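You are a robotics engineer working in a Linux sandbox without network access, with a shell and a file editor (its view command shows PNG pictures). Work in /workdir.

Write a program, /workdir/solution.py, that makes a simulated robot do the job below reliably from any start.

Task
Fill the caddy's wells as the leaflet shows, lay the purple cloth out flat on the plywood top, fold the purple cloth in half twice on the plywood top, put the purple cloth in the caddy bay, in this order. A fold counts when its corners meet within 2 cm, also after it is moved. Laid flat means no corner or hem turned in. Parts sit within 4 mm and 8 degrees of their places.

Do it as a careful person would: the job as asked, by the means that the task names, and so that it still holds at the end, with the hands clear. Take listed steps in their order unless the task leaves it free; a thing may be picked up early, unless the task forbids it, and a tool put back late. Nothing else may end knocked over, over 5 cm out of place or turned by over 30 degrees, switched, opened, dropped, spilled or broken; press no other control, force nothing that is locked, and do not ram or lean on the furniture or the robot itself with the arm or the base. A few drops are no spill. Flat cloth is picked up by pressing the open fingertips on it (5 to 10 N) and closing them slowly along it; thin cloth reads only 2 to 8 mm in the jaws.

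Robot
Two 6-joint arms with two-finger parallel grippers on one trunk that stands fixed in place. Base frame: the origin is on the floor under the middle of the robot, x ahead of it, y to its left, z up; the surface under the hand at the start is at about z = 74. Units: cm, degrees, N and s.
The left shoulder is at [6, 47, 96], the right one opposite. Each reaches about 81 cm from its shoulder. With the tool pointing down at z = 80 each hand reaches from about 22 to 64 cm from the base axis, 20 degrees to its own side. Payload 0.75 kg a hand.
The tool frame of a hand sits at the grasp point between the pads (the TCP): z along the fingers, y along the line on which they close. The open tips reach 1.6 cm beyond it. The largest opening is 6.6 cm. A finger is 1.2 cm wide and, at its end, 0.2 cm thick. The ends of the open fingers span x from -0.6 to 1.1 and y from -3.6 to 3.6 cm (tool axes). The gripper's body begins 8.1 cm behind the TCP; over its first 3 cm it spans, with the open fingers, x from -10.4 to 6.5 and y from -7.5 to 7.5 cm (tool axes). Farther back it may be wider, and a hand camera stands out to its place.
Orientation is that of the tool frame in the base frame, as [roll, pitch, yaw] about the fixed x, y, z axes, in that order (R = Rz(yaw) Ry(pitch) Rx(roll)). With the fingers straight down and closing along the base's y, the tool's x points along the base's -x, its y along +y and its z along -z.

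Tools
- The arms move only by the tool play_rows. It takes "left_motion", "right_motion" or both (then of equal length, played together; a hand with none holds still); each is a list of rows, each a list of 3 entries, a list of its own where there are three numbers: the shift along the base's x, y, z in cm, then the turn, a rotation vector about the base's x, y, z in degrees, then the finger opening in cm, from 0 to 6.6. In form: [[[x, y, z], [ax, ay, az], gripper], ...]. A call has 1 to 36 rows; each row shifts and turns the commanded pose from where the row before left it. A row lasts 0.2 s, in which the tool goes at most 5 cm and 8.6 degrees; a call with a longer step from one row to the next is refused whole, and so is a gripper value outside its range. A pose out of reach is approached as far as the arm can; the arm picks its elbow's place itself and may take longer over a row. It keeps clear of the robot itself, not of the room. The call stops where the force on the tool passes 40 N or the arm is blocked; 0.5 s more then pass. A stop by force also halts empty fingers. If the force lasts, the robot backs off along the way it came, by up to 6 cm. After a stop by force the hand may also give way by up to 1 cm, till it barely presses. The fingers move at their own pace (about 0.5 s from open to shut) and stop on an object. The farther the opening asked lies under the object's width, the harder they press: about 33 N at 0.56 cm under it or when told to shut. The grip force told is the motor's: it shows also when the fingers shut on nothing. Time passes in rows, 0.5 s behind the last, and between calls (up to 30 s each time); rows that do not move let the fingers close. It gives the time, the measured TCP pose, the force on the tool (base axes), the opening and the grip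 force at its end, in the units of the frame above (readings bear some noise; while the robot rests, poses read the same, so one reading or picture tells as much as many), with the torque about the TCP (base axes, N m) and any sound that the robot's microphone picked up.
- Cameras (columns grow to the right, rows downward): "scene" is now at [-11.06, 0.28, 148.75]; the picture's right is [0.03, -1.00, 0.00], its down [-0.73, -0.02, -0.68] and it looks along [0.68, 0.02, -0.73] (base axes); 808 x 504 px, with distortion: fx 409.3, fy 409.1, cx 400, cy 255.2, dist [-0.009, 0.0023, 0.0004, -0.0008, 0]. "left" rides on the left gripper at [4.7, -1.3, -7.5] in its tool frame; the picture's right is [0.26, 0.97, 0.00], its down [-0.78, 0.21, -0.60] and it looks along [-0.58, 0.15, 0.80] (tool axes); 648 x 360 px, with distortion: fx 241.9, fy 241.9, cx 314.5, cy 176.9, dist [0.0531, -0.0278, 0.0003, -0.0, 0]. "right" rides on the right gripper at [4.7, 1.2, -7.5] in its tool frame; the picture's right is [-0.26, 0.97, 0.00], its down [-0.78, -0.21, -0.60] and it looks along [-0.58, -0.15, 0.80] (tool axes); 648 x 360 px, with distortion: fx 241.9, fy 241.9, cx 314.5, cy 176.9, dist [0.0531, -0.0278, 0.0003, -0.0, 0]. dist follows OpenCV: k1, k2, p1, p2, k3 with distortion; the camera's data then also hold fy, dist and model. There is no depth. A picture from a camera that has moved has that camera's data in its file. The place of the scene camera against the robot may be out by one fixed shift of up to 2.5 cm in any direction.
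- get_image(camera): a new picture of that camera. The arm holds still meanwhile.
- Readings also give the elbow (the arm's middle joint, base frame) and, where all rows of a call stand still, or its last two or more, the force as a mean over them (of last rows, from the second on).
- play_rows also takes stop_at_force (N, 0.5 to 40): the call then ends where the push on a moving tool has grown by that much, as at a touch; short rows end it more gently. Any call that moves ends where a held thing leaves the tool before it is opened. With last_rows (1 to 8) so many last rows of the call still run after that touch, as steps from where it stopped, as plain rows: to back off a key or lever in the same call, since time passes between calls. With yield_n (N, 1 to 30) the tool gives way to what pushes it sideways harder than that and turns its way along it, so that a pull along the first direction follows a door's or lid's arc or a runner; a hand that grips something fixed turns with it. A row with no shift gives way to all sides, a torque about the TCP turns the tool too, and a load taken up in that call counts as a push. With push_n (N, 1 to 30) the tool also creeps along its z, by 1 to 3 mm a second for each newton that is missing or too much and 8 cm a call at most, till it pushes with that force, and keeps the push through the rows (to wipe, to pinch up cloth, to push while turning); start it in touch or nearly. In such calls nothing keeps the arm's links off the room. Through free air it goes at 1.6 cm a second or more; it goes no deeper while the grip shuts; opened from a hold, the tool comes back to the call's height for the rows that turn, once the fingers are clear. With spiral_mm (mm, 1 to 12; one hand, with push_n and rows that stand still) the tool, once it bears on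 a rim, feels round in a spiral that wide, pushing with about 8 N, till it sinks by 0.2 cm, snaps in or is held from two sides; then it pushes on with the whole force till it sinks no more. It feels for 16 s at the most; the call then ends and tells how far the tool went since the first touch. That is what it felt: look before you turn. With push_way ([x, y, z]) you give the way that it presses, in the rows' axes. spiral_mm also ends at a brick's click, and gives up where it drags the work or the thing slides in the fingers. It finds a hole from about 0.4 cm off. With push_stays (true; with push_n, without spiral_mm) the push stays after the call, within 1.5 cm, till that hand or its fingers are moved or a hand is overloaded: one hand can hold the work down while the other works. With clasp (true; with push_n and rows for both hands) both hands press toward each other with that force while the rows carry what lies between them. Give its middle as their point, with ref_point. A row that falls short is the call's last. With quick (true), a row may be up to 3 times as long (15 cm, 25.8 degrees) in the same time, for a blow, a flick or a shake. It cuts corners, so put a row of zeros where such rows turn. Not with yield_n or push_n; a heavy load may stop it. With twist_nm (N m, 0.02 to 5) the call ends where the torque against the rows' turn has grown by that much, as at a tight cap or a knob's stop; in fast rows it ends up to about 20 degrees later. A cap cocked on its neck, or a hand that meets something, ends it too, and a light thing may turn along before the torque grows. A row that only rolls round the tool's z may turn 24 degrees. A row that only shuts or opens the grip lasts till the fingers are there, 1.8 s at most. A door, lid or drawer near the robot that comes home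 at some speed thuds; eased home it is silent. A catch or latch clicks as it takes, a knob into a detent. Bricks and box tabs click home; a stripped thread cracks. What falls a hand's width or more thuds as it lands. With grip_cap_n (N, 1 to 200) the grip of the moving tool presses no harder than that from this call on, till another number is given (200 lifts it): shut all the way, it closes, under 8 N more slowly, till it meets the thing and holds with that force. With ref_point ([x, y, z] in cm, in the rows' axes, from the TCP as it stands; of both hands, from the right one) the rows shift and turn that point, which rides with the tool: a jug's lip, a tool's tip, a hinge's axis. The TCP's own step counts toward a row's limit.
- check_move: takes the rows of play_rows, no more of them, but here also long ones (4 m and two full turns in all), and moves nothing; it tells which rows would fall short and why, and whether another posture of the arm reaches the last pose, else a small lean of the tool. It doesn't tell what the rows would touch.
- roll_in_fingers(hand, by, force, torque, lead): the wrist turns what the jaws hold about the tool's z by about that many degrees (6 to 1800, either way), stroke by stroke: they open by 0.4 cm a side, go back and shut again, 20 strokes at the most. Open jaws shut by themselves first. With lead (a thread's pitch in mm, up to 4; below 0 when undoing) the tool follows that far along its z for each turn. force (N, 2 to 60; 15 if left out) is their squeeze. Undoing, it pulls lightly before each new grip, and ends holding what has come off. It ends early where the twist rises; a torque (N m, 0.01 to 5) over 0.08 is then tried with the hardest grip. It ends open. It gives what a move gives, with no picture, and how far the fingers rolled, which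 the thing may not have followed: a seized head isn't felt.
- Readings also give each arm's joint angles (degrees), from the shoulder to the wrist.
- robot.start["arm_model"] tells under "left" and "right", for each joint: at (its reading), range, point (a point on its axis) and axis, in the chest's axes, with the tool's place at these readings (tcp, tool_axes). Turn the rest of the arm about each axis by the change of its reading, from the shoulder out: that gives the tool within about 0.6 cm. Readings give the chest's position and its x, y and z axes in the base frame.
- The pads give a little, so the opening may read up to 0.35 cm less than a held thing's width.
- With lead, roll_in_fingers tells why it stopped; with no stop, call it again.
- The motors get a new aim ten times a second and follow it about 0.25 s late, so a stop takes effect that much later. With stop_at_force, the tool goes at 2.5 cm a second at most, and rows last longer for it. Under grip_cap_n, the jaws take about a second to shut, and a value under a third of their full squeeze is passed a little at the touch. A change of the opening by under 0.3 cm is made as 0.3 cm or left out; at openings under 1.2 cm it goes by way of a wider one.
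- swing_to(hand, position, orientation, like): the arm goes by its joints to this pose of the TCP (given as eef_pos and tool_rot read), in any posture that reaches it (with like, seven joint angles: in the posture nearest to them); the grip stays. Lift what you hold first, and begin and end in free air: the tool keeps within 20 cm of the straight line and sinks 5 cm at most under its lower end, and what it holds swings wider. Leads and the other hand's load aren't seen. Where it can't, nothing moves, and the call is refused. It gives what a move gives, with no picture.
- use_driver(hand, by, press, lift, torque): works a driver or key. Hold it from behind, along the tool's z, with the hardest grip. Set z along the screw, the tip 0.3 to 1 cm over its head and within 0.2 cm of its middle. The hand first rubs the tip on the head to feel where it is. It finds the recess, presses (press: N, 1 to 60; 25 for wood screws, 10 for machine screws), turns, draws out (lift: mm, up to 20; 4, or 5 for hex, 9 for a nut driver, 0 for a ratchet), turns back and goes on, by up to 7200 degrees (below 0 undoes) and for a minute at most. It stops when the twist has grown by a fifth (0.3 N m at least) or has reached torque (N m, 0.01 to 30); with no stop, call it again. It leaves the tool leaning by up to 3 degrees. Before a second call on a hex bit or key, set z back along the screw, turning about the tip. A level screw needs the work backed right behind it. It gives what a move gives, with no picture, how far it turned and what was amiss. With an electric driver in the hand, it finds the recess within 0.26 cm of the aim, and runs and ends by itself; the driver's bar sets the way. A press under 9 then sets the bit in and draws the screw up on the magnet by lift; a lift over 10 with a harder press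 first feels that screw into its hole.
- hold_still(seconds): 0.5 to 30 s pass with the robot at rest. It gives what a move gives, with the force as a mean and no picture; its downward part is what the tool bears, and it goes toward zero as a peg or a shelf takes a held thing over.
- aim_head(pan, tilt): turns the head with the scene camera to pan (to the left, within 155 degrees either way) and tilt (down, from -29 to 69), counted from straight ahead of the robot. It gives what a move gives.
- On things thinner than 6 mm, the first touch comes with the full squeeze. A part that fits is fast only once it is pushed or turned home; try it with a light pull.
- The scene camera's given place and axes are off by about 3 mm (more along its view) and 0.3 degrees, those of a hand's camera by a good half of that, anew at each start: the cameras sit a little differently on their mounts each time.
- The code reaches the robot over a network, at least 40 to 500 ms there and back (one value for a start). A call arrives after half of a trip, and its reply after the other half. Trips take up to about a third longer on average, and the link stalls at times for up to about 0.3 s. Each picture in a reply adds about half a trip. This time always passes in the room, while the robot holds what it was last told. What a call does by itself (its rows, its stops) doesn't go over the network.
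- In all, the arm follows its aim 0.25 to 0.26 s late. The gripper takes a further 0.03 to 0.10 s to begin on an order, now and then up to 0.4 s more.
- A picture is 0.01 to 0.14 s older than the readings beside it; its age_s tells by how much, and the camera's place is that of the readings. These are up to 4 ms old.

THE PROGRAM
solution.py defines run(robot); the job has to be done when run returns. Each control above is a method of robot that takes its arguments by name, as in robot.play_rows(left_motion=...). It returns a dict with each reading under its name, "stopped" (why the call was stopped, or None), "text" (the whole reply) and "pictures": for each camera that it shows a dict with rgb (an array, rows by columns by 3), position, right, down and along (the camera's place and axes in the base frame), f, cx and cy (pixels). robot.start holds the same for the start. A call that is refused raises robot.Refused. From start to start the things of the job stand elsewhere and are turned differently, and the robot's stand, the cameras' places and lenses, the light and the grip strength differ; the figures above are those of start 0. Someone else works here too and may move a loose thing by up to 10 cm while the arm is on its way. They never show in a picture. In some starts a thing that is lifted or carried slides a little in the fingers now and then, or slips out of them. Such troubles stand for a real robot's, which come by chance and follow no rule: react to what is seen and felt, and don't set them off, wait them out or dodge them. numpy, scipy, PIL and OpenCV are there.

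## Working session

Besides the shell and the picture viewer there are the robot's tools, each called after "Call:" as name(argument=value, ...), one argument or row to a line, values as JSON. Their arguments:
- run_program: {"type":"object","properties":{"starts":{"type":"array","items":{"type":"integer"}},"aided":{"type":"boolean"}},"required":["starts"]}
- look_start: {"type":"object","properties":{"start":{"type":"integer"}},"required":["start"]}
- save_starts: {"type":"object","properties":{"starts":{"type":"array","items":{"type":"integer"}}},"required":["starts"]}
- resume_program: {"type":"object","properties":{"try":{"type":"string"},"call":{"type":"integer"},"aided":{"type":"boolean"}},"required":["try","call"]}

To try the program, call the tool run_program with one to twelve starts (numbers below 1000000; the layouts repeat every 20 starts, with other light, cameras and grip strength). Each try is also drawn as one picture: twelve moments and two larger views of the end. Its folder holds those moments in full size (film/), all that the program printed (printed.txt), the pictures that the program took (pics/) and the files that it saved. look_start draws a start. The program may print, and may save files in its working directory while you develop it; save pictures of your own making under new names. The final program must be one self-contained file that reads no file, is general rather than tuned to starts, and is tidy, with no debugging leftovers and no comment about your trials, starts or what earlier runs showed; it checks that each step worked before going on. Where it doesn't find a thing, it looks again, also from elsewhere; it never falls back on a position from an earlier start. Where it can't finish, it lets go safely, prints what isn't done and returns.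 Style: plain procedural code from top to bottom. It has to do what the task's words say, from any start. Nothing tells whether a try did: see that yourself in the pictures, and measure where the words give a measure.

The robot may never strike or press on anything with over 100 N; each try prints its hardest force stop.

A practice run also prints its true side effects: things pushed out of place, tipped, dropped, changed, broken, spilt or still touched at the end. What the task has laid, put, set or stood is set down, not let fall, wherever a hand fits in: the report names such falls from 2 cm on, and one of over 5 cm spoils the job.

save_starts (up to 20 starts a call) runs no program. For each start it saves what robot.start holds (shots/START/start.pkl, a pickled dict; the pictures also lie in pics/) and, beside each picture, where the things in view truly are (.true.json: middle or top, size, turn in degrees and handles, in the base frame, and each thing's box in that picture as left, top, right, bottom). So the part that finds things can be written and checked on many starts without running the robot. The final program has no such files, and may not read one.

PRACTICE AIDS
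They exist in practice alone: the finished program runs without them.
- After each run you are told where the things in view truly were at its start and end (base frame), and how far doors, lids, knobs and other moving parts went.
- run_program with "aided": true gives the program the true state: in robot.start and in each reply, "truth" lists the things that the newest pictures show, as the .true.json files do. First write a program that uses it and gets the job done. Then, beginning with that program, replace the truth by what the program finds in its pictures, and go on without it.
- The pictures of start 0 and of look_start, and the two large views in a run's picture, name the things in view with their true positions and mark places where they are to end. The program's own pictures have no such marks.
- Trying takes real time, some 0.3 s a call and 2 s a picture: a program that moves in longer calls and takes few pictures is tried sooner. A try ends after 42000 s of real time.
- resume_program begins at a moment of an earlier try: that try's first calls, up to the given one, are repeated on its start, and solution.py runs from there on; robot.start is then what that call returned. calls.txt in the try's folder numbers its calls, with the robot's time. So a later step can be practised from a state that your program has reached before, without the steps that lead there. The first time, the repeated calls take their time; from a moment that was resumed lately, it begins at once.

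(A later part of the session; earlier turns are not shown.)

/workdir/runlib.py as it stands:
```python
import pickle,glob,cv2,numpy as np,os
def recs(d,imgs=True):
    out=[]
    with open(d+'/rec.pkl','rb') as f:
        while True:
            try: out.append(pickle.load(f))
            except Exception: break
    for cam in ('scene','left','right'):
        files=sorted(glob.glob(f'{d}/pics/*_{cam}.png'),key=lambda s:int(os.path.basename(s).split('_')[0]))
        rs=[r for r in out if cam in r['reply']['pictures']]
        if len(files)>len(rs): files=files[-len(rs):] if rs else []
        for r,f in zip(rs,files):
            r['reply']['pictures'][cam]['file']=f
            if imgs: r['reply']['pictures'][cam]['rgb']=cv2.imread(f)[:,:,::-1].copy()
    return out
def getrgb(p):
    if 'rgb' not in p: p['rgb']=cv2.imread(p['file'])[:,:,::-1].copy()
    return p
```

```bash
cd /workdir && cat src/packet.py src/dev.py exp_i1.py
```

```text
# -------------------------------------- the second fold, and into the bay

# All layers of a folded cloth are held only by their faces, where they stand out over the top's left edge.
HEM_OVERHANG, JAWS_OUT, FACE_LEAN = 2.0, 0.25, 75
# The way of the fingertips in the second fold: as shares of their reach from its line, along and up, and the tool's lean.
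TURNING = ((0.8, 0.27, 50), (0.5, 0.55, 25), (0.0, 0.82, -5), (-0.5, 0.62, -35), (-0.88, 0.28, -45))


def folded_box(outline):
    """Middle, yaw (within 45 degrees) and the sides along x and y of the rectangle that fits the outline."""
    yaw = wrap(cv2.minAreaRect(outline.astype(np.float32))[2], 90)
    low, high = np.percentile(turned(outline, -yaw), [4, 96], axis=0)
    return turned((low + high) / 2, yaw), yaw, high - low


def fitted_box(points, box):
    """The box made to fit these points of its rim; a side that they don't show stays where it is."""
    middle, yaw, size = box

    def misses(values, scale):
        local = turned(points - middle, -yaw - values[4])
        gaps = np.c_[values[:2] - local, local - values[2:4]]
        ranked = np.sort(gaps, 1)
        return np.r_[ranked[:, 3] * (ranked[:, 2] < -1.0), 0.3 * scale * (values - np.r_[-size / 2, size / 2, 0])]

    values = np.r_[-size / 2, size / 2, 0]
    for scale in (1.0, 0.3):
        values = least_squares(misses, values, args=(scale,), loss="cauchy", f_scale=scale).x
    return middle + turned((values[:2] + values[2:4]) / 2, yaw + values[4]), yaw + values[4], values[2:4] - values[:2]


def edge_in_hand(job, cam, middle):
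    """The y of the top's left edge, as this picture shows it to both sides of the folded cloth."""
    expected, offsets = left_edge(job, middle[0]), np.arange(-3, 3.01, 0.1)
    pixels = project(cam, lattice(middle[0] + np.r_[-13:-9.5:0.3, 9.5:16:0.3], expected + offsets, [job["table"]])).reshape(-1, len(offsets), 2)
    pixels = pixels[visible(cam, pixels).all(1)]
    if len(pixels) < 8:
        return expected
    woodiness = np.median(sample(tints(cam, 0), pixels) @ unit(WOOD_TINT), 0)
    fall = -ndimage.gaussian_filter1d(woodiness, 2, order=1)[10:-10]
    note("edge", offsets[10 + np.argmax(fall)], fall.max(), len(pixels))
    return expected + offsets[10 + np.argmax(fall)] * (fall.max() > 0.012)


def box_from_above(job, box, azimuth=0):
    """The folded cloth as the left hand's camera sees it: its box, the points of its rim, and the picture."""
    outline, seen, cam = close_outline(job, "left", box[0] - [0.5, 0], 33, tool_rot(azimuth))
    if seen.sum() < 60:
        return None, outline, cam
    if seen.mean() > 0.9:
        box = folded_box(outline)
    box = fitted_box(outline[seen], box)
    note("box", box, seen.mean())
    return box, outline[seen], cam


def hang_over_edge(job, box, quarters, overhang, tolerance):
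    """Turn the folded cloth by so many quarter turns and push its left end over the top's edge. Gives its box there and the edge's y, or None."""
    length, x = box[2][1], max(box[0][0], 35.0, near_edge(job) + 10)
    edge = left_edge(job, x)
    for turns_left in [*range(quarters, 0, -1), 0, 0, 0, 0]:
        middle, yaw, size = box
        swing, end = 100 * (turns_left > 0), np.array([x, edge + overhang - 7 - 6 * turns_left])
        shove(job, middle + turned([0, length / 2 - 7], yaw + swing), yaw, swing - yaw, end)
        box, _, cam = box_from_above(job, (end + [0, 7 - length / 2], 0.0, size))
        if box is None:
            return None
        middle, yaw, size = box
        if turns_left:
            _gaps(job, "turned")  # DEV
            continue
        box = (middle + turned([0, (length - size[1]) / 2], yaw), yaw, np.array([size[0], length]))
        edge = edge_in_hand(job, cam, middle)
        note("overhang", box[0][1] + length / 2 - edge, yaw, "seen", middle[1] + size[1] / 2 - edge); _gaps(job, "shoved")
        if abs(box[0][1] + length / 2 - edge - overhang) < tolerance and abs(yaw) < 4:
            return box, edge
    return None


def face_pose(job, xy, height, yaw, lean, slant):
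    """The pose with the fingertips at this place, pointing down and to the right by lean and away from the robot by slant."""
    rot = rot_z(yaw) @ rot_x(-lean) @ tool_rot(0, slant)
    return at_height(xy, job["table"] + height) - rot @ TIP, rot


def below_rim(job, spot, gap, height, yaw, lean, slant):
    """The pose with the lower of the open fingertips this far outside the top's edge, and this high."""
    pos, rot = face_pose(job, spot + [0, gap + 0.5 * abs(math.sin(math.radians(slant)))], height, yaw, lean, slant)
    return pos - rot[:, 1] * PINCH_OPENING / 2, rot


def grip_faces(job, spot, *attitude):
    """Shut the left hand on the cloth that stands out at this spot of the edge, the lower finger rising along the top's side."""
    cross_to(job, "left", below_rim(job, spot, 4, 2.5, *attitude), PINCH_OPENING)
    move(job, "left", [below_rim(job, spot, 4, -2.3, *attitude)], step=2.5)
    arrive(job, {"left": below_rim(job, spot, 1.2, -2.3, *attitude)}, 0.25, 2, step=1.5)
    low = below_rim(job, spot, JAWS_OUT, -1.9, *attitude)
    move(job, "left", [low], step=0.6, rest=1)
    _flaps(job, "open", ["left"], attitude[0], True)  # DEV
    drift = face_pose(job, spot + [0, JAWS_OUT], 0.4, *attitude)[0] - low[0]
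    play(job, "left", [(drift / 5, np.zeros(3), grip) for grip in (5.0, 4.0, 3.0, 2.0, 1.0)] + still_rows(0, 2), grip_cap_n=200)
    _flaps(job, "shut", ["left"], attitude[0], True)  # DEV
    return THINNEST_HOLD < job["left"]["opening"] < 2.0


def easiest(job, choices, poses_of):
    """The choice whose poses are least awkward for the left hand; each choice begins with its own cost."""
    costs = [choice[0] + sum(max(awkwardness(job, "left", pose, 1.0) - 5, 0) for pose in poses_of(*choice[1:])) for choice in choices]
    note("easiest", min(costs), choices[int(np.argmin(costs))])
    return choices[int(np.argmin(costs))][1:]


def release_faces(job, way):
    """Open the fingers a little and draw them off the cloth along way, level at first."""
    set_grip(job, "left", job["left"]["opening"] + 1.3)
    pose = aimed_pose(job, "left")
    move(job, "left", [(pose[0] + at_height(way * far, high), pose[1]) for far, high in ((1.5, 0.5), (3.0, 2.5), (3.0, 8))], step=1.5)


def fold_again(job, box):
    """Turn the strip's left half over onto its right half. Gives the box where it should then lie, or None."""
    placed = hang_over_edge(job, box, 0, HEM_OVERHANG, 0.35)
    if placed is None:
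        return None
    (middle, yaw, size), edge = placed
    along, line = direction(yaw + 90), middle + turned([job["v"]["across2"], 0], yaw)
    spot = line + along * (edge - line[1]) / along[1]
    lean, slant = easiest(job, [(0.3 * abs(lean - FACE_LEAN) + 0.1 * slant, lean, slant) for lean in range(45, 81, 5) for slant in (0, 10, 20)],
                          lambda lean, slant: [below_rim(job, spot, 4, -2.3, yaw, lean, slant)])
    held = grip_faces(job, spot, yaw, lean, slant)
    if held:
        tips = fingertips(job, "left")[:2]
        reach = (tips - middle) @ along
        line = tips - reach * along
        path = [face_pose(job, line + along * far * reach, high * reach, yaw, tip, slant) for far, high, tip in TURNING]
        held = carry(job, {"left": path}, step=2.2)
        last = face_pose(job, line - along * (reach + job["v"]["bias2"]), 1.5, yaw, TURNING[-1][2], slant)
        arrive(job, {"left": last}, 0.25, 2, step=1.5)
        _flaps(job, "laid 2", ["left"], yaw, True)  # DEV
    release_faces(job, -along if held else along)
    return (middle - along * HALF / 2, yaw, np.array([size[0], HALF])) if held else None


def bay_middle(job):
    return caddy_point(job["caddy"], (BAY_END + WALL - CADDY_HALF[0]) / 2, 0, 0)[:2]


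def leaning_pose(job, xy, height, yaw, lean, slant):
    """A face pose that leans more where the arm's reach demands it."""
    poses = [face_pose(job, xy, height, yaw, more, slant) for more in range(lean, 88, 3)]
    return max(poses, key=lambda pose: min(joint_margin(joints_at(job, "left", *pose)), 1))


def bay_path(job, grip, short, slant):
    """The poses in which the hanging cloth is set down at the bay's right side and laid back; grip is where it is held, from its middle."""
    yaw, hanging = job["caddy"]["yaw"], HALF / 2 + grip[1] - 0.5
    end = bay_middle(job) + turned(grip + [0, short - 1.0], yaw)
    stops = ((12, hanging + 5.5, 12), (12, hanging + 1.2, 12), (7, hanging - 1.5, 20), (3.5, hanging - 4.5, 28), (1, 4.5 + 0.3 * short, 36), (0, 2.0 + 0.5 * short, 42))
    return [leaning_pose(job, end - direction(yaw + 90) * far, high, yaw, lean, slant) for far, high, lean in stops]


def put_in_bay(job, box):
    """Take the folded cloth by its open end and lay it in the bay. Gives whether the hand held it to the end."""
    placed = hang_over_edge(job, box, 2, HEM_OVERHANG + 0.2, 0.4)
    if placed is None:
        return False
    (middle, yaw, size), edge = placed
    along, line = direction(yaw + 90), middle + turned([job["v"]["across3"], 0], yaw)
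    spot = line + along * (edge - line[1]) / along[1]
    grip = turned(spot - middle, -yaw) + [0, JAWS_OUT]
    choices = [(0.1 * abs(slant) + 3 * short + 0.1 * math.degrees(math.asin(-bay_path(job, grip, short, slant)[1][1][1, 2])), short, slant)
               for short in (0, 1, 2, 3) for slant in range(-20, 41, 10)]
    short, slant = easiest(job, choices, lambda *choice: bay_path(job, grip, *choice) + [below_rim(job, spot, 4, -2.3, yaw, 50, choice[1])])
    lean, = easiest(job, [(0.3 * abs(lean - FACE_LEAN), lean) for lean in range(45, 81, 5)],
                    lambda lean: [below_rim(job, spot, 4, -2.3, yaw, lean, slant)])
    held = grip_faces(job, spot, yaw, lean, slant)
    if held:
        path = [face_pose(job, spot - along * far, high, yaw, lean, slant) for far, high, lean in ((1.5, 5, 45), (6, 11.5, 22), (12, 18, 12))]
        laying = bay_path(job, grip, short, slant)
        halfway = leaning_pose(job, np.mean([path[-1][0], laying[0][0]], 0)[:2], 18, yaw, 12, slant)
        held = carry(job, {"left": path + [halfway, laying[0]]}, step=3, rest=2)
        _flaps(job, "hung 3", ["left"], 0, True)  # DEV
        held = held and carry(job, {"left": laying[1:3]}, step=1.4, rest=1)
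        _flaps(job, "landed 3", ["left"], 0, True)  # DEV
        held = held and carry(job, {"left": laying[3:]}, step=1.6, rest=2)
        _flaps(job, "laid 3", ["left"], 0, True)  # DEV
    release_faces(job, 0.6 * along)
    return held


# DEV-ONLY
import pickle as _pickle, time as _time
_REC = []
_T0 = _time.time()
_LOG = [None]
DEV_LIMIT = 380


def note(*a):
    if _LOG[0] is None:
        _LOG[0] = open('log.txt', 'a')
    t = _REC[-1]['t'] if _REC else 0
    print('[%d %.0f %.0f]' % (len([r for r in _REC if r['name'] != 'start']), t, _time.time() - _T0),
          *[np.round(x, 2).tolist() if isinstance(x, (np.ndarray, float, np.floating)) else x for x in a], file=_LOG[0], flush=True)


class _Spy:
    def __init__(self, robot):
        self._r = robot
        self.start = robot.start
        self.Refused = robot.Refused
        self.truth = {}
        self._f = open('rec.pkl', 'wb')
        self._keep('start', {}, robot.start)

    def _keep(self, name, k, r):
        d = {a: b for a, b in r.items() if a != 'pictures'}
        d['pictures'] = {c: {a: b for a, b in p.items() if a != 'rgb'} for c, p in (r.get('pictures') or {}).items()}
        rec = dict(name=name, args=k, reply=d, t=r.get('t', _REC[-1]['t'] if _REC else 0), real=_time.time() - _T0)
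        for t in r.get('truth') or []:
            self.truth[t['name']] = t
        _REC.append(rec)
        _pickle.dump(rec, self._f)
        self._f.flush()

    def __getattr__(self, name):
        fn = getattr(self._r, name)

        def call(**k):
            r = fn(**k)
            self._keep(name, k, r)
            return r
        return call


_NAMES = {'tin': 'wax tin', 'blue': 'pocket lube can', 'green': 'tyre sealant bottle', 'red': 'chrome polish bottle', 'teal': 'visor spray bottle', 'orange': 'touch-up paint bottle', 'white': 'spare bulb case'}


def _shift(job):
    if 'shift' not in job:
        T = job['robot'].truth
        if 'care kit caddy' not in T: return np.zeros(3)
        job['shift'] = job['caddy']['pos'] - at_height(T['care kit caddy']['centre'], 74)
    return job['shift']


def part_error(job, name, pos, rot):
    t = job['robot'].truth.get(_NAMES[name])
    if not t: return None
    return (pos + rot[:, 2] * PARTS[name][-1][2] / 2 - _shift(job) - t['centre']).round(2).tolist(), t['tilt'], round(wrap(heading(rot[:, 0]) - t['yaw'] - 90, part_symmetry(name) or 1e-3))


def well_error(job, name):
    T = job['robot'].truth
    if _NAMES[name] not in T or 'care kit caddy' not in T: return None
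    t, c = T[_NAMES[name]], T['care kit caddy']
    local = rot_z(-c['yaw'] - 90) @ (np.array(t['centre']) - c['centre']) - [*WELLS[name][0], PARTS[name][-1][2] / 2 - 1.1]
    return local.round(2).tolist(), t['tilt'], round(wrap(t['yaw'] - c['yaw'], part_symmetry(name) or 1e-3)), 'caddy', c['centre'][:2], c['yaw']


_LAYOUTS = {0: [45.9, 27.6], 1: [45.6, 29.3], 2: [45.5, 37.0], 3: [39.1, 26.7], 4: [45.1, 33.6], 5: [37.9, 32.3], 6: [42.4, 11.0], 7: [36.8, 22.0], 8: [52.5, 27.5], 9: [46.6, 23.2], 10: [47.3, 30.5], 11: [46.6, 36.1], 12: [46.9, 21.9], 13: [53.2, 22.3], 14: [48.6, 28.3], 15: [36.0, 13.9], 16: [48.1, 30.4], 17: [47.9, 20.8], 18: [43.3, 26.2], 19: [51.8, 28.7]}


def _layout(job):
    t = job['robot'].truth.get('purple cloth')
    return min(_LAYOUTS, key=lambda k: np.linalg.norm(np.subtract(_LAYOUTS[k], t['centre'][:2]))) if t else 0


def _corners(job):
    t = job['robot'].truth.get('purple cloth')
    return None if not t else np.array(t['own_corners']) + _shift(job)


def _see(job, share, span, idle):
    c = _corners(job)
    if c is None: return note('SEE', share, span, idle)
    t = job['robot'].truth['purple cloth']
    note('SEE', share, span, idle, 'open', t['lies_open'], 'top', t['top_z'], c.round(1), 'sides', np.linalg.norm(c - np.roll(c, 1, 0), axis=1).round(1))


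def _spots(job, spots):
    c = _corners(job)
    if c is None: return
    for h, s in spots.items():
        d = np.linalg.norm(c[:, :2] - s, axis=1)
        note('SPOT', h, s, 'to corners', d.round(2))


def _gaps(job, tag):
    c = _corners(job)
    if c is None: return
    note('GAPS', tag, [round(float(np.linalg.norm(c[i] - c[j])), 1) for i, j in ((0, 1), (2, 3), (0, 3), (1, 2), (0, 2), (1, 3))], c.round(1), 'top', job['robot'].truth['purple cloth']['top_z'])


def _peek(job, tag, hands=()):
    for h in hands: hand_look(job, h)
    scene_look(job)
    _gaps(job, tag)
    note('PEEK', tag, [(h, fingertips(job, h).round(1).tolist(), job[h]['opening']) for h in HANDS])


def _closeups(job, hand, xy, yaw, tag):
    rot = pinch_rot(job, hand, xy, yaw, range(0, 360, 15))[1]
    close_outline(job, hand, xy, 22, rot)
    _gaps(job, tag)


def _flaps(job, tag, hands, yaw, look=False):
    if look:
        for h in hands: hand_look(job, h)
        scene_look(job)
    c = _corners(job)
    if c is None: return
    for h in hands:
        tip = fingertips(job, h)
        local = np.c_[turned(c[:, :2] - tip[:2], -yaw), c[:, 2] - 74.1]
        near = np.argsort(np.linalg.norm(local[:, :2], axis=1))[:2] if len(hands) > 1 else range(4)
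        note('FLAPS', tag, h, 'tip', tip.round(1), 'hold', job[h]['opening'], ' '.join('%s%s' % ('ABCD'[k], local[k].round(1).tolist()) for k in sorted(near)), 'top', job['robot'].truth['purple cloth']['top_z'])


def run(robot):
    robot = _Spy(robot)
    job = new_job(robot)
    move_together(job, {h: [(PARK[h], tool_rot(0))] for h in HANDS}, step=4.8, turn=8)
    find_caddy(job)
    if robot.truth: _shift(job)
    calibrate(job, 'right')
    fill_wells(job)
    park(job, 'right')
    scene_look(job)
    note('END', job['seated'], [well_error(job, n) for n in PARTS])
```

```bash
cd /workdir && cat jobat.py && cat dev0.py && cat rv.py && grep -E "FLAPS (gathered|tent|hang|laid) 1|uneven|GAPS fold1|SPOT|STOPPED|LAYOUT|gathered \[" runs/030_start{0,4,12}/log.txt | cut -c1-230 | tail -70
```

```text
# jobat.py run:recindex ... -> tmp/res.py with the job as it was after that record; prints the call number to resume from
import sys,os,pickle,base64,numpy as np,traceback
from runlib import *
class Stop(BaseException): pass
def job_at(d,n):
    R=recs('/workdir/runs/'+d,False);G={}
    exec(compile(open('/workdir/runs/%s/solution.py'%d).read(),'s.py','exec'),G)
    def give(r):
        for p in r['reply']['pictures'].values():
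            if 'file' in p: getrgb(p)
        return r['reply']
    class Rb:
        class Refused(Exception): pass
        k=0
        def __getattr__(s,name):
            def call(**a):
                s.k+=1
                if s.k>n: raise Stop()
                assert R[s.k]['name']==name,(s.k,name,R[s.k]['name'])
                return give(R[s.k])
            return call
    rb=Rb();rb.start=give(R[0]);here=os.getcwd();os.chdir('/tmp')
    if os.path.exists('log.txt'): os.remove('log.txt')
    found={}
    def tracer(frame,event,arg):
        if event=='return' and frame.f_code.co_name in('new_job','resumed'): found['job']=arg
    sys.setprofile(tracer)
    try: G['run'](rb)
    except Stop: pass
    finally: sys.setprofile(None);os.chdir(here)
    job=found['job'];truth=job.pop('robot').truth
    calls=len(open('/workdir/runs/%s/calls.txt'%d).read().strip().split('\n'))
    return job,truth,calls-(len(R)-1)+n
if __name__=='__main__':
    out={}
    for a in sys.argv[1:]:
        d,n=a.split(':');job,truth,call=job_at(d,int(n))
        out[tuple(truth['caddy bay']['top'][:2])]=job;print(d,'resume at call',call,truth['purple cloth'])
    open('tmp/res.py','w').write('''
import base64 as _b64
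_JOBS = %r


def resumed(robot):
    jobs = _pickle.loads(_b64.b64decode(_JOBS))
    bay = np.array(robot.truth['caddy bay']['top'][:2])
    job = jobs[min(jobs, key=lambda k: np.linalg.norm(bay - k))]
    job['robot'] = robot
    return job
'''%base64.b64encode(pickle.dumps(out)).decode())
import time,types,sys,lib0,pickle
from runlib import *
for _f in open('/workdir/src/ORDER').read().split(): exec(compile(open(f'/workdir/src/{_f}.py').read(),_f+'.py','exec'))
np.set_printoptions(precision=2,suppress=True,linewidth=200)
def note(*a): pass
def grid(ims,cols,f='tmp/a.png'):
    H=max(i.shape[0] for i in ims);W=max(i.shape[1] for i in ims)
    ims=[np.pad(i,((0,H-i.shape[0]),(0,W-i.shape[1]),(0,0))) for i in ims]
    while len(ims)%cols: ims.append(ims[0]*0)
    cv2.imwrite(f,np.vstack([np.hstack(ims[k:k+cols]) for k in range(0,len(ims),cols)])[:,:,::-1])
def cloth_tile(cam,t,label,size=260,half=24,shift=0):
    o=outline_of(cam,74.3)
    if o is None: return np.zeros((size,size,3),np.uint8)
    c=(o.max(0)+o.min(0))/2;cell=2*half/size
    im=top_view(cam,cam['rgb'],(c[0]-half,c[0]+half-cell/2),(c[1]-half,c[1]+half-cell/2),74.3,cell)[0][::-1,::-1].copy()
    im=np.clip(im*(150/max(np.percentile(im.mean(2),80),1)),0,255).astype(np.uint8)
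    px=lambda p:tuple(int(round(v)) for v in (size-1-(p[1]-c[1]+half)/cell,size-1-(p[0]-c[0]+half)/cell))
    for p in o[::4]: cv2.circle(im,px(p),0,(255,255,255),-1)
    for k in tips_of(o):
        cv2.line(im,px(k['xy']),px(k['xy']+direction(k['inward'])*2),(255,0,0),1);cv2.putText(im,'%d'%k['angle'],px(k['xy']-direction(k['inward'])*2+[-.5,1.5]),0,.33,(0,0,0),1)
    if t:
        for j,p in enumerate(np.array(t['own_corners'])+shift): cv2.circle(im,px(p),3,(0,255,0),1)
    cv2.putText(im,'%s %.2f/%s'%(label,area_of(o)/784,t['lies_open'] if t else ''),(3,12),0,.42,(255,255,0),1)
    return im
def cloth_of(r):
    t=[t for t in r['reply'].get('truth',[]) if t['name']=='purple cloth'];return t[0] if t else None
def square_tile(cam,t,label,size=260,half=26):
    o=outline_of(cam,74.3)
    im=cloth_tile(cam,t,label,size,half)
    if o is None: return im
    c=(o.max(0)+o.min(0))/2;cell=2*half/size
    px=lambda p:tuple(int(round(v)) for v in (size-1-(p[1]-c[1]+half)/cell,size-1-(p[0]-c[0]+half)/cell))
    m,yaw,sc=fit_square(o)
    cv2.polylines(im,[np.array([px(p) for p in box_corners(m,yaw,(28,28))])],True,(0,255,255),1)
    G=gaps_of(o,m,yaw)
    cv2.putText(im,'%.0f %s'%(sc,[round(g['depth'],1) for g in G[:4]]),(3,size-5),0,.42,(0,0,0),1)
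    return im
# rv.py cols scale RUNDIR:rec[@x0,y0,x1,y1] ... : raw pictures of given records
from dev0 import *
cols,sc=int(sys.argv[1]),float(sys.argv[2]);out=[];C={}
for a in sys.argv[3:]:
    a,*crop=a.split('@');d,ii=a.split(':')
    R=C.setdefault(d,None) or recs('runs/'+d,False);C[d]=R
    for i in ii.split(','):
        for c,p in R[int(i)]['reply']['pictures'].items():
            im=getrgb(p)['rgb']
            if crop: x0,y0,x1,y1=map(int,crop[0].split(','));im=im[y0:y1,x0:x1]
            im=cv2.resize(im,None,fx=sc,fy=sc,interpolation=cv2.INTER_CUBIC);im=np.clip(im*(170/max(np.percentile(im.mean(2),90),1)),0,255).astype(np.uint8)
            cv2.putText(im,'%s/%s %s'%(d[9:],i,c),(3,12),0,.45,(255,255,0),1);out.append(im)
grid(out,cols)
runs/030_start0/log.txt:[0 0 0] LAYOUT 0 {'force1': 16, 'bias1': 0.15, 'inset1': 1.1, 'even': 0.9, 'spread': 0, 'drop': 3.3, 'across2': 1.0, 'bias2': 0.0, 'across3': -2.0}
runs/030_start0/log.txt:[34 64 246] gathered [([54.42, 40.29, 74.26], 0.16, [-6.7, 0.7, 8.7])]
runs/030_start0/log.txt:[61 140 639] SPOT right [41.54, 6.31] to corners [31.32, 31.25, 15.18, 14.3]
runs/030_start0/log.txt:[61 140 639] SPOT left [38.79, 32.96] to corners [14.64, 14.67, 32.33, 31.25]
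runs/030_start0/log.txt:[65 155 743] gathered [([38.92, 32.68, 74.36], 0.83, [-6.1, 2.9, 21.2]), ([41.66, 7.79, 74.43], 0.27, [0.0, 1.4, 17.1])]
runs/030_start0/log.txt:[65 155 743] FLAPS gathered 1 left tip [38.9, 32.7, 74.4] hold 0.83 A[12.7, 1.8, 0.0] B[-11.8, 1.4, 0.0] top 76.1
runs/030_start0/log.txt:[65 155 743] FLAPS gathered 1 right tip [41.7, 7.8, 74.4] hold 0.27 C[-12.0, -3.3, 0.0] D[11.4, -2.8, 0.0] top 76.1
runs/030_start0/log.txt:[66 157 756] FLAPS tent 1 left tip [38.8, 32.7, 76.7] hold 0.78 A[12.8, 1.2, 0.0] B[-11.7, 1.6, 0.0] top 77.7
runs/030_start0/log.txt:[66 157 756] FLAPS tent 1 right tip [41.6, 7.0, 75.6] hold 0.26 C[-12.6, -2.2, 0.0] D[11.4, -2.5, 0.1] top 77.7
runs/030_start0/log.txt:[67 157 758] uneven left [([-14.26, 3.86], False), ([13.1, 0.96], True)]
runs/030_start0/log.txt:[68 157 761] uneven right [([-12.97, -0.22], False), ([12.89, 1.0], True)]
runs/030_start0/log.txt:[69 161 787] FLAPS hang 1 left tip [50.2, 33.9, 84.1] hold 0.78 A[0.5, 1.5, 0.0] B[1.6, 2.1, 0.0] top 85.2
runs/030_start0/log.txt:[69 161 787] FLAPS hang 1 right tip [49.7, 7.8, 82.3] hold 0.26 C[-3.4, -0.2, 0.0] D[1.3, -2.0, 0.0] top 85.2
runs/030_start0/log.txt:[70 164 814] FLAPS laid 1 left tip [30.1, 34.0, 74.5] hold 0.78 A[13.2, 1.3, 0.0] B[11.2, 2.1, 0.0] top 75.9
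runs/030_start0/log.txt:[70 164 814] FLAPS laid 1 right tip [31.9, 8.1, 74.6] hold 0.27 C[12.0, -1.5, 0.0] D[11.6, -2.6, 0.0] top 75.9
runs/030_start0/log.txt:[71 166 831] STOPPED ['left', 'right'] out of reach [(array([30.1, 34.6, 76.1]), array([-1.5,  0.5,  1.1])), (array([31.8,  8.3, 76.3]), array([-0.3, -1.4,  0.7]))]
runs/030_start0/log.txt:[75 177 859] GAPS fold1 [2.3, 1.5, 29.8, 29.5, 28.5, 30.8] [[44.0, 34.7, 74.1], [41.9, 35.7, 74.1], [43.0, 6.2, 74.1], [42.3, 4.9, 74.1]] top 75.5
runs/030_start4/log.txt:[0 0 0] LAYOUT 4 {'force1': 16, 'bias1': 0.15, 'inset1': 1.6, 'even': 0.9, 'spread': 4.6, 'drop': 4.3, 'across2': 1.0, 'bias2': 0.0, 'across3': -1.5}
runs/030_start4/log.txt:[34 70 280] gathered [([49.83, 42.47, 74.34], 0.24, [-6.8, 0.9, 10.5])]
runs/030_start4/log.txt:[45 98 475] gathered [([35.98, 54.29, 74.48], 0.33, [-2.2, -1.9, 9.8])]
runs/030_start4/log.txt:[56 124 663] gathered [([58.55, 54.51, 74.21], 0.24, [-7.3, -1.1, 9.7])]
runs/030_start4/log.txt:[145 358 1582] SPOT right [40.59, 13.04] to corners [30.8, 30.65, 15.03, 14.47]
runs/030_start4/log.txt:[145 358 1582] SPOT left [40.67, 38.86] to corners [14.74, 14.75, 31.98, 31.56]
runs/030_start4/log.txt:[148 366 1623] STOPPED ['left', 'right'] out of reach [(array([40.9, 39.6, 76. ]), array([-6.7,  1.3, 18.7])), (array([41.1, 13.7, 76.3]), array([-0.3,  1. , 13.3]))]
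runs/030_start4/log.txt:[149 372 1671] gathered [([41.09, 38.87, 74.41], 0.47, [-4.0, 1.1, 16.9]), ([41.51, 14.06, 74.64], 0.28, [-5.8, -9.7, 15.3])]
runs/030_start4/log.txt:[149 372 1671] FLAPS gathered 1 left tip [41.1, 38.9, 74.4] hold 0.47 A[11.7, 2.3, 0.0] B[-12.3, 0.7, 0.0] top 76.3
runs/030_start4/log.txt:[149 372 1671] FLAPS gathered 1 right tip [41.5, 14.1, 74.6] hold 0.28 C[-11.7, -3.9, 0.0] D[11.5, -2.5, 0.2] top 76.3
runs/030_start4/log.txt:[150 373 1686] FLAPS tent 1 left tip [40.7, 38.8, 76.9] hold 0.2 A[11.0, 1.9, 0.0] B[-12.8, -0.5, 0.0] top 77.6
runs/030_start4/log.txt:[150 373 1686] FLAPS tent 1 right tip [40.5, 12.7, 75.0] hold 0.26 C[-11.5, -3.7, 0.0] D[11.9, -1.5, 0.2] top 77.6
runs/030_start4/log.txt:[151 373 1689] uneven left [([-13.8, 3.87], False), ([11.07, 1.86], True)]
runs/030_start4/log.txt:[152 373 1695] uneven right [([-11.67, -2.61], False), ([12.97, 0.95], True)]
runs/030_start4/log.txt:[153 378 1726] FLAPS hang 1 left tip [50.0, 39.9, 83.9] hold 0.2 A[5.0, 1.9, 0.2] B[0.8, -0.3, 0.0] top 84.6
runs/030_start4/log.txt:[153 378 1726] FLAPS hang 1 right tip [49.4, 13.7, 82.6] hold 0.26 C[-1.1, -3.2, 0.0] D[-0.6, -0.7, 0.0] top 84.6
runs/030_start4/log.txt:[154 382 1768] FLAPS laid 1 left tip [30.3, 40.0, 74.6] hold 0.2 A[11.6, 1.8, 0.0] B[11.7, -2.5, 0.0] top 76.3
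runs/030_start4/log.txt:[154 382 1768] FLAPS laid 1 right tip [31.2, 14.2, 74.8] hold 0.28 C[8.2, -4.8, 0.0] D[12.7, -1.8, 0.0] top 76.3
runs/030_start4/log.txt:[155 384 1790] STOPPED ['left', 'right'] out of reach [(array([30.4, 40.7, 76.2]), array([-2.5,  1.6,  2.5])), (array([31.1, 13.9, 76.5]), array([0.4, 0.1, 0.4]))]
runs/030_start4/log.txt:[159 396 1828] GAPS fold1 [4.2, 5.2, 29.5, 28.3, 32.5, 25.3] [[42.6, 40.8, 74.1], [42.5, 36.6, 74.1], [38.5, 8.6, 74.1], [42.9, 11.3, 74.1]] top 76.2
runs/030_start12/log.txt:[0 0 0] LAYOUT 12 {'force1': 16, 'bias1': 0.15, 'inset1': 1.1, 'even': 0.9, 'spread': 0, 'drop': 3.3, 'across2': 1.0, 'bias2': 0.0, 'across3': -2.0}
runs/030_start12/log.txt:[34 61 257] gathered [([45.92, 33.33, 74.55], 0.94, [-4.7, 1.4, 11.2])]
runs/030_start12/log.txt:[43 83 445] gathered [([54.71, 34.84, 74.32], 0.84, [-5.4, 0.8, 11.8])]
runs/030_start12/log.txt:[52 104 554] gathered [([36.98, 46.32, 74.49], 0.17, [-4.9, 1.3, 7.4])]
runs/030_start12/log.txt:[91 206 951] SPOT right [41.2, -0.06] to corners [32.14, 14.65, 15.11, 31.5]
runs/030_start12/log.txt:[91 206 951] SPOT left [42.26, 27.4] to corners [14.65, 31.65, 32.34, 14.21]
runs/030_start12/log.txt:[97 220 1025] gathered [([42.38, 27.06, 74.33], 1.01, [-6.5, 3.5, 20.1]), ([41.51, 1.08, 74.55], 0.24, [-5.1, -7.0, 19.2])]
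runs/030_start12/log.txt:[97 220 1025] FLAPS gathered 1 left tip [42.4, 27.1, 74.3] hold 1.01 A[12.6, 1.5, 0.0] D[-11.6, 1.1, 0.0] top 76.6
runs/030_start12/log.txt:[97 220 1025] FLAPS gathered 1 right tip [41.5, 1.1, 74.5] hold 0.24 B[11.2, -1.7, 0.0] C[-12.0, -2.3, 0.0] top 76.6
runs/030_start12/log.txt:[98 221 1041] FLAPS tent 1 left tip [42.2, 27.3, 76.5] hold 0.91 A[13.0, 0.8, 0.0] D[-11.2, 1.2, 0.0] top 77.6
runs/030_start12/log.txt:[98 221 1041] FLAPS tent 1 right tip [41.5, 0.6, 75.7] hold 0.24 B[11.4, -1.4, 0.0] C[-12.8, -1.4, 0.0] top 77.6
runs/030_start12/log.txt:[99 221 1043] uneven left [([-15.01, 3.72], False), ([12.92, 0.78], True)]
runs/030_start12/log.txt:[100 221 1045] uneven right [([-12.99, 0.3], False), ([11.4, 1.1], True)]
runs/030_start12/log.txt:[101 225 1069] FLAPS hang 1 left tip [49.8, 28.4, 83.8] hold 0.28 A[-0.1, -0.7, 0.0] D[1.9, 0.2, 0.2] top 85.2
runs/030_start12/log.txt:[101 225 1069] FLAPS hang 1 right tip [49.7, 1.4, 82.7] hold 0.24 B[7.4, 1.4, 0.0] C[-2.4, -0.2, 0.0] top 85.2
runs/030_start12/log.txt:[102 228 1096] FLAPS laid 1 left tip [30.2, 28.0, 74.8] hold 0.45 A[13.9, 0.9, 0.0] D[10.1, 1.8, 1.0] top 76.4
runs/030_start12/log.txt:[102 228 1096] FLAPS laid 1 right tip [31.5, 1.5, 74.7] hold 0.24 B[11.1, -1.6, 0.5] C[10.7, -0.5, 0.0] top 76.4
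runs/030_start12/log.txt:[107 241 1150] GAPS fold1 [29.0, 28.8, 4.1, 1.2, 27.9, 29.9] [[44.3, 28.6, 74.1], [42.4, -0.3, 74.2], [41.9, 0.8, 74.1], [40.5, 29.5, 75.2]] top 75.9
```

```bash
cd /workdir && cat src/camera.py | sed -n 1,139p; cat src/calib.py
```

```text
# ----------------------------------------------------------------- cameras

def camera_of(picture):
    """The picture with its camera's place and axes as arrays."""
    axes = np.array([picture["right"], picture["down"], picture["along"]], float)
    u, _, vt = np.linalg.svd(axes)
    return {"rgb": picture["rgb"], "pos": np.array(picture["position"], float), "axes": u @ vt,
            "f": np.array([picture["f"], picture.get("fy", picture["f"])], float),
            "centre": np.array([picture["cx"], picture["cy"]], float),
            "dist": np.array(picture.get("dist", np.zeros(5)), float)}


def distort(cam, x, y):
    k1, k2, p1, p2, k3 = cam["dist"]
    r2 = np.minimum(x * x + y * y, 2.6)
    gain = 1 + r2 * (k1 + r2 * (k2 + r2 * k3))
    return (x * gain + 2 * p1 * x * y + p2 * (r2 + 2 * x * x),
            y * gain + p1 * (r2 + 2 * y * y) + 2 * p2 * x * y)


def project(cam, points):
    local = (np.asarray(points, float) - cam["pos"]) @ cam["axes"].T
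    depth = np.maximum(local[..., 2], 0.3)
    return np.stack(distort(cam, local[..., 0] / depth, local[..., 1] / depth), -1) * cam["f"] + cam["centre"]


def rays(cam, pixels):
    seen = (np.asarray(pixels, float) - cam["centre"]) / cam["f"]
    x, y = seen[..., 0], seen[..., 1]
    for _ in range(8):
        dx, dy = distort(cam, x, y)
        x, y = x + seen[..., 0] - dx, y + seen[..., 1] - dy
    return np.stack([x, y, np.ones_like(x)], -1) @ cam["axes"]


def on_plane(cam, pixels, z):
    """Where the pixels' rays meet the level plane at height z."""
    way = rays(cam, pixels)
    return cam["pos"] + way * ((z - cam["pos"][2]) / np.minimum(way[..., 2], -1e-3))[..., None]


def sample(image, pixels):
    pixels = np.asarray(pixels, np.float32)
    flat = pixels.reshape(-1, 2)
    padded = np.zeros((-(-len(flat) // 1024) * 1024, 2), np.float32)
    padded[:len(flat)] = flat
    values = cv2.remap(image, padded.reshape(-1, 1024, 2), None, cv2.INTER_LINEAR, borderMode=cv2.BORDER_REPLICATE)
    return values.reshape((-1,) + image.shape[2:])[:len(flat)].reshape(pixels.shape[:-1] + image.shape[2:])


def in_picture(cam, pixels, margin=2):
    rows, cols = cam["rgb"].shape[:2]
    u, v = pixels[..., 0], pixels[..., 1]
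    return (u >= margin) & (u <= cols - 1 - margin) & (v >= margin) & (v <= rows - 1 - margin)


def moved(cam, change):
    """The camera shifted (cm) and turned about its own place (degrees)."""
    return dict(cam, pos=cam["pos"] + change[:3], axes=cam["axes"] @ rot_vec(change[3:]).T)


FINGER_SHAPES = ([(0.0, -0.2, 1.75), (1.3, -0.2, 1.75), (0.0, 0.3, 1.75), (1.3, 0.3, 1.75), (2.5, 0.2, -4.0),
                  (2.5, 2.2, -4.0), (-0.5, -0.1, -4.0), (-0.5, 2.2, -4.0)],
                 [(2.5, 0.2, -3.9), (2.5, 2.6, -3.9), (-0.5, -0.1, -3.9), (-0.5, 2.6, -3.9), (3.1, 0.2, -4.9),
                  (3.1, 2.8, -4.9), (2.9, 0.2, -6.3), (2.9, 2.8, -6.3), (-1.5, -0.1, -7.5), (-1.5, 2.8, -7.5)])


def blot(mask, cam, corners, grow=0):
    """Mark in mask what the convex body with these corners covers."""
    corners = np.asarray(corners, float)
    depth = (corners - cam["pos"]) @ cam["axes"][2]
    if depth.max() < 0.3:
        return
    hull = cv2.convexHull(np.clip(project(cam, corners), -3000, 3000).round().astype(np.int32))
    cv2.fillConvexPoly(mask, hull, 1)
    if grow:
        cv2.polylines(mask, [hull], True, 1, 2 * grow)


def finger_mask(cam, pos, rot, opening):
    mask = np.zeros(cam["rgb"].shape[:2], np.uint8)
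    for side in (-1, 1):
        for shape in FINGER_SHAPES:
            corners = (np.array(shape) + [0, opening / 2, 0]) * [1, side, 1]
            blot(mask, cam, pos + corners @ rot.T, 3)
    return mask


def visible(cam, pixels):
    """Which pixels lie in the picture and are not hidden."""
    seen = in_picture(cam, pixels, 3)
    if "hidden" in cam:
        u, v = np.where(seen[..., None], pixels, 0).round().astype(int).T
        seen &= cam["hidden"][v, u].T == 0
    return seen


def edge_pixels(cam, edges):
    """Pixels of model edge points, and their normals in the picture."""
    pixels = project(cam, edges[:, :3])
    along = project(cam, edges[:, :3] + 0.02 * edges[:, 3:6]) - pixels
    normal = np.stack([along[:, 1], -along[:, 0]], 1) / np.maximum(np.linalg.norm(along, axis=1), 1e-9)[:, None]
    outward = project(cam, edges[:, :3] + 0.02 * edges[:, 6:9]) - pixels
    return pixels, normal * np.sign(np.sum(normal * outward, 1))[:, None]


def profiles(image, pixels, normals, reach):
    """The image's values across each edge point, in half-pixel steps, averaged a little along the edge."""
    steps = np.arange(-reach - 1, reach + 1.01, 0.5)
    line = pixels[:, None] + normals[:, None] * steps[:, None]
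    side = normals[:, None, ::-1] * [1, -1]
    return steps[2:-2], sum(sample(image, line + k * side) for k in (-1, 0, 1)) / 3


def best_peak(steps, strength):
    """Place and height of the strongest inner peak of each row, nearer peaks preferred."""
    inner = strength[:, 1:-1]
    peaks = np.where((inner >= strength[:, :-2]) & (inner >= strength[:, 2:]), inner, 0)
    best = np.argmax(peaks * (1 - 0.5 * (steps[1:-1] / steps[-1]) ** 2), 1)
    rows = np.arange(len(best))
    before, top, after = strength[rows, best], strength[rows, best + 1], strength[rows, best + 2]
    fine = np.clip(0.5 * (after - before) / np.maximum(2 * top - before - after, 1e-6), -0.5, 0.5)
    return steps[best + 1] + 0.5 * fine, peaks[rows, best]


def solve_edges(pixels_of, values, goal, normals, weights, information, middle, scale):
    """Robust Gauss-Newton: bring the model's pixels onto the found edges, under a Gaussian prior."""
    for _ in range(3):
        now = pixels_of(values)
        miss = np.sum((goal - now) * normals, 1)
        slopes = np.stack([np.sum((pixels_of(values + 1e-3 * e) - now) * normals, 1) / 1e-3
                           for e in np.eye(len(values))], 1)
        trust = weights / (1 + (miss / scale) ** 2) ** 2
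        gained = slopes.T @ (slopes * trust[:, None])
        values = values + np.linalg.solve(gained + information,
                                          slopes.T @ (trust * miss) + information @ (middle - values))
    return values, gained, miss


# ------------------------------------------ fitting the arms to the caddy

# Views of the caddy for an arm: turn from the line shoulder-caddy, tilt of the tool, distance of the camera.
CALIBRATION_VIEWS = [(0, 12, 29), (-65, 8, 26), (-35, 32, 23), (0, 40, 31), (35, 32, 23), (65, 8, 26)]


def find_caddy(job):
    """Find the caddy, the top and the leaflet in the scene picture, trying other head poses if need be."""
    for pan, tilt in ((0, 49), (-12, 45), (12, 54), (0, 40)):
        take_readings(job, job["robot"].aim_head(pan=pan, tilt=tilt))
        job["scene_error"] = np.zeros(6)
        cam = scene_look(job)
        fitted, caddy, _, count, share = fit_caddy(cam, search_caddy(cam, job["table"]),
                                                   [0.01, 0.01, 1.5, 0.3, 0.3, 0.01, 3, 3, 5], (4, 3, 2, 2))
        note("caddy", caddy["pos"], caddy["yaw"], count, share)
        if count > 120 and share > 0.6:
            job["caddy"] = caddy
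            job["scene_error"] = np.r_[fitted["pos"] - cam["pos"], vec_rot(fitted["axes"].T @ cam["axes"])]
            job["light"]["scene"] = fitted["light"] = light_of(fitted, beside_caddy(job))
            if fitted["light"] and find_top(job, fitted):
                return True
    return False


def add_sighting(job, cam, settled):
    """Fit the hand's camera to the caddy it sees, and the arm's errors to all such fits."""
    arm = job[cam["hand"]]
    spread = [0.6] * 3 + [1.5] * 3 if settled else [1.8] * 3 + [4.0] * 3
    start = coarse_turn(cam, job["caddy"], 3.0 if settled else 10.5)
    fitted, _, information, count, share = fit_caddy(cam, job["caddy"], spread + [1e-3] * 3, start=start)
    if count < 150 or share < 0.65:
        note("no sighting", count, share)
        return False
    doubt = 0.3 * np.linalg.inv(information + 1e-3 * np.eye(6)) + np.diag([0.02] * 3 + [0.05] * 3) ** 2
    sightings = arm["sightings"] + [(cam["q"], fitted["pos"], fitted["axes"], np.linalg.cholesky(np.linalg.inv(doubt)).T)]
    errors, misses = fit_errors(cam["hand"], arm["errors"], arm["mount"], sightings)
    note("sighting", count, share, "shift", fitted["pos"] - cam["pos"], "misses", misses.round(1))
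    if misses.max() > 7:
        return False
    arm.update(errors=errors, sightings=sightings)
    return True


def calibration_pose(job, hand, swing, tilt, distance):
    """The reachable pose, high over the parts, that is nearest to the wanted view of the caddy."""
    target = caddy_point(job["caddy"], 6, 0, CADDY_HEIGHT)
    toward = heading(target - SHOULDER[hand])
    best = (np.inf, None)
    for share in (1.0, 0.8, 0.6, 0.4):
        for more_tilt in (0, 7, 14, 21, 28):
            for farther in (0, 3, 6, 10, 15):
                pos, rot = viewing_pose(job, hand, target, distance + farther,
                                        tool_rot(toward + swing * share, tilt + more_tilt))
                cost = 30 * (1 - share) + 0.5 * more_tilt + farther
                if (cost < best[0] and pos[2] > job["table"] + 18 and 23 < pos[0] < target[0] + 7
                        and joint_margin(joints_at(job, hand, pos, rot)) > 3):
                    best = (cost, (pos, rot))
    return best[1]


def calibrate(job, hand):
    """Look at the caddy from several sides to learn where the hand truly is."""
    lights = []
    for view in CALIBRATION_VIEWS:
        pose = calibration_pose(job, hand, *view)
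        if pose is not None:
            cross_to(job, hand, pose, FULL_OPEN, rest=2)
            cam = hand_look(job, hand)
            add_sighting(job, cam, len(job[hand]["sightings"]) >= 3)
            lights.append(light_of(placed_camera(job, cam), beside_caddy(job)))
    lights = [light for light in lights if light]
    if lights:
        job["light"][hand] = (np.median([light[0] for light in lights], 0), np.median([light[1] for light in lights]))
    return len(job[hand]["sightings"]) >= 3 and bool(lights)
```

```bash
cd /workdir && python3 rv.py 4 0.75 030_start0:67,68 030_start4:151,152 030_start6:84,85 030_start8:90,91 030_start10:134,135 030_start12:99,100 030_start15:89,90 030_start16:149,150
```

```text
(no output)
```

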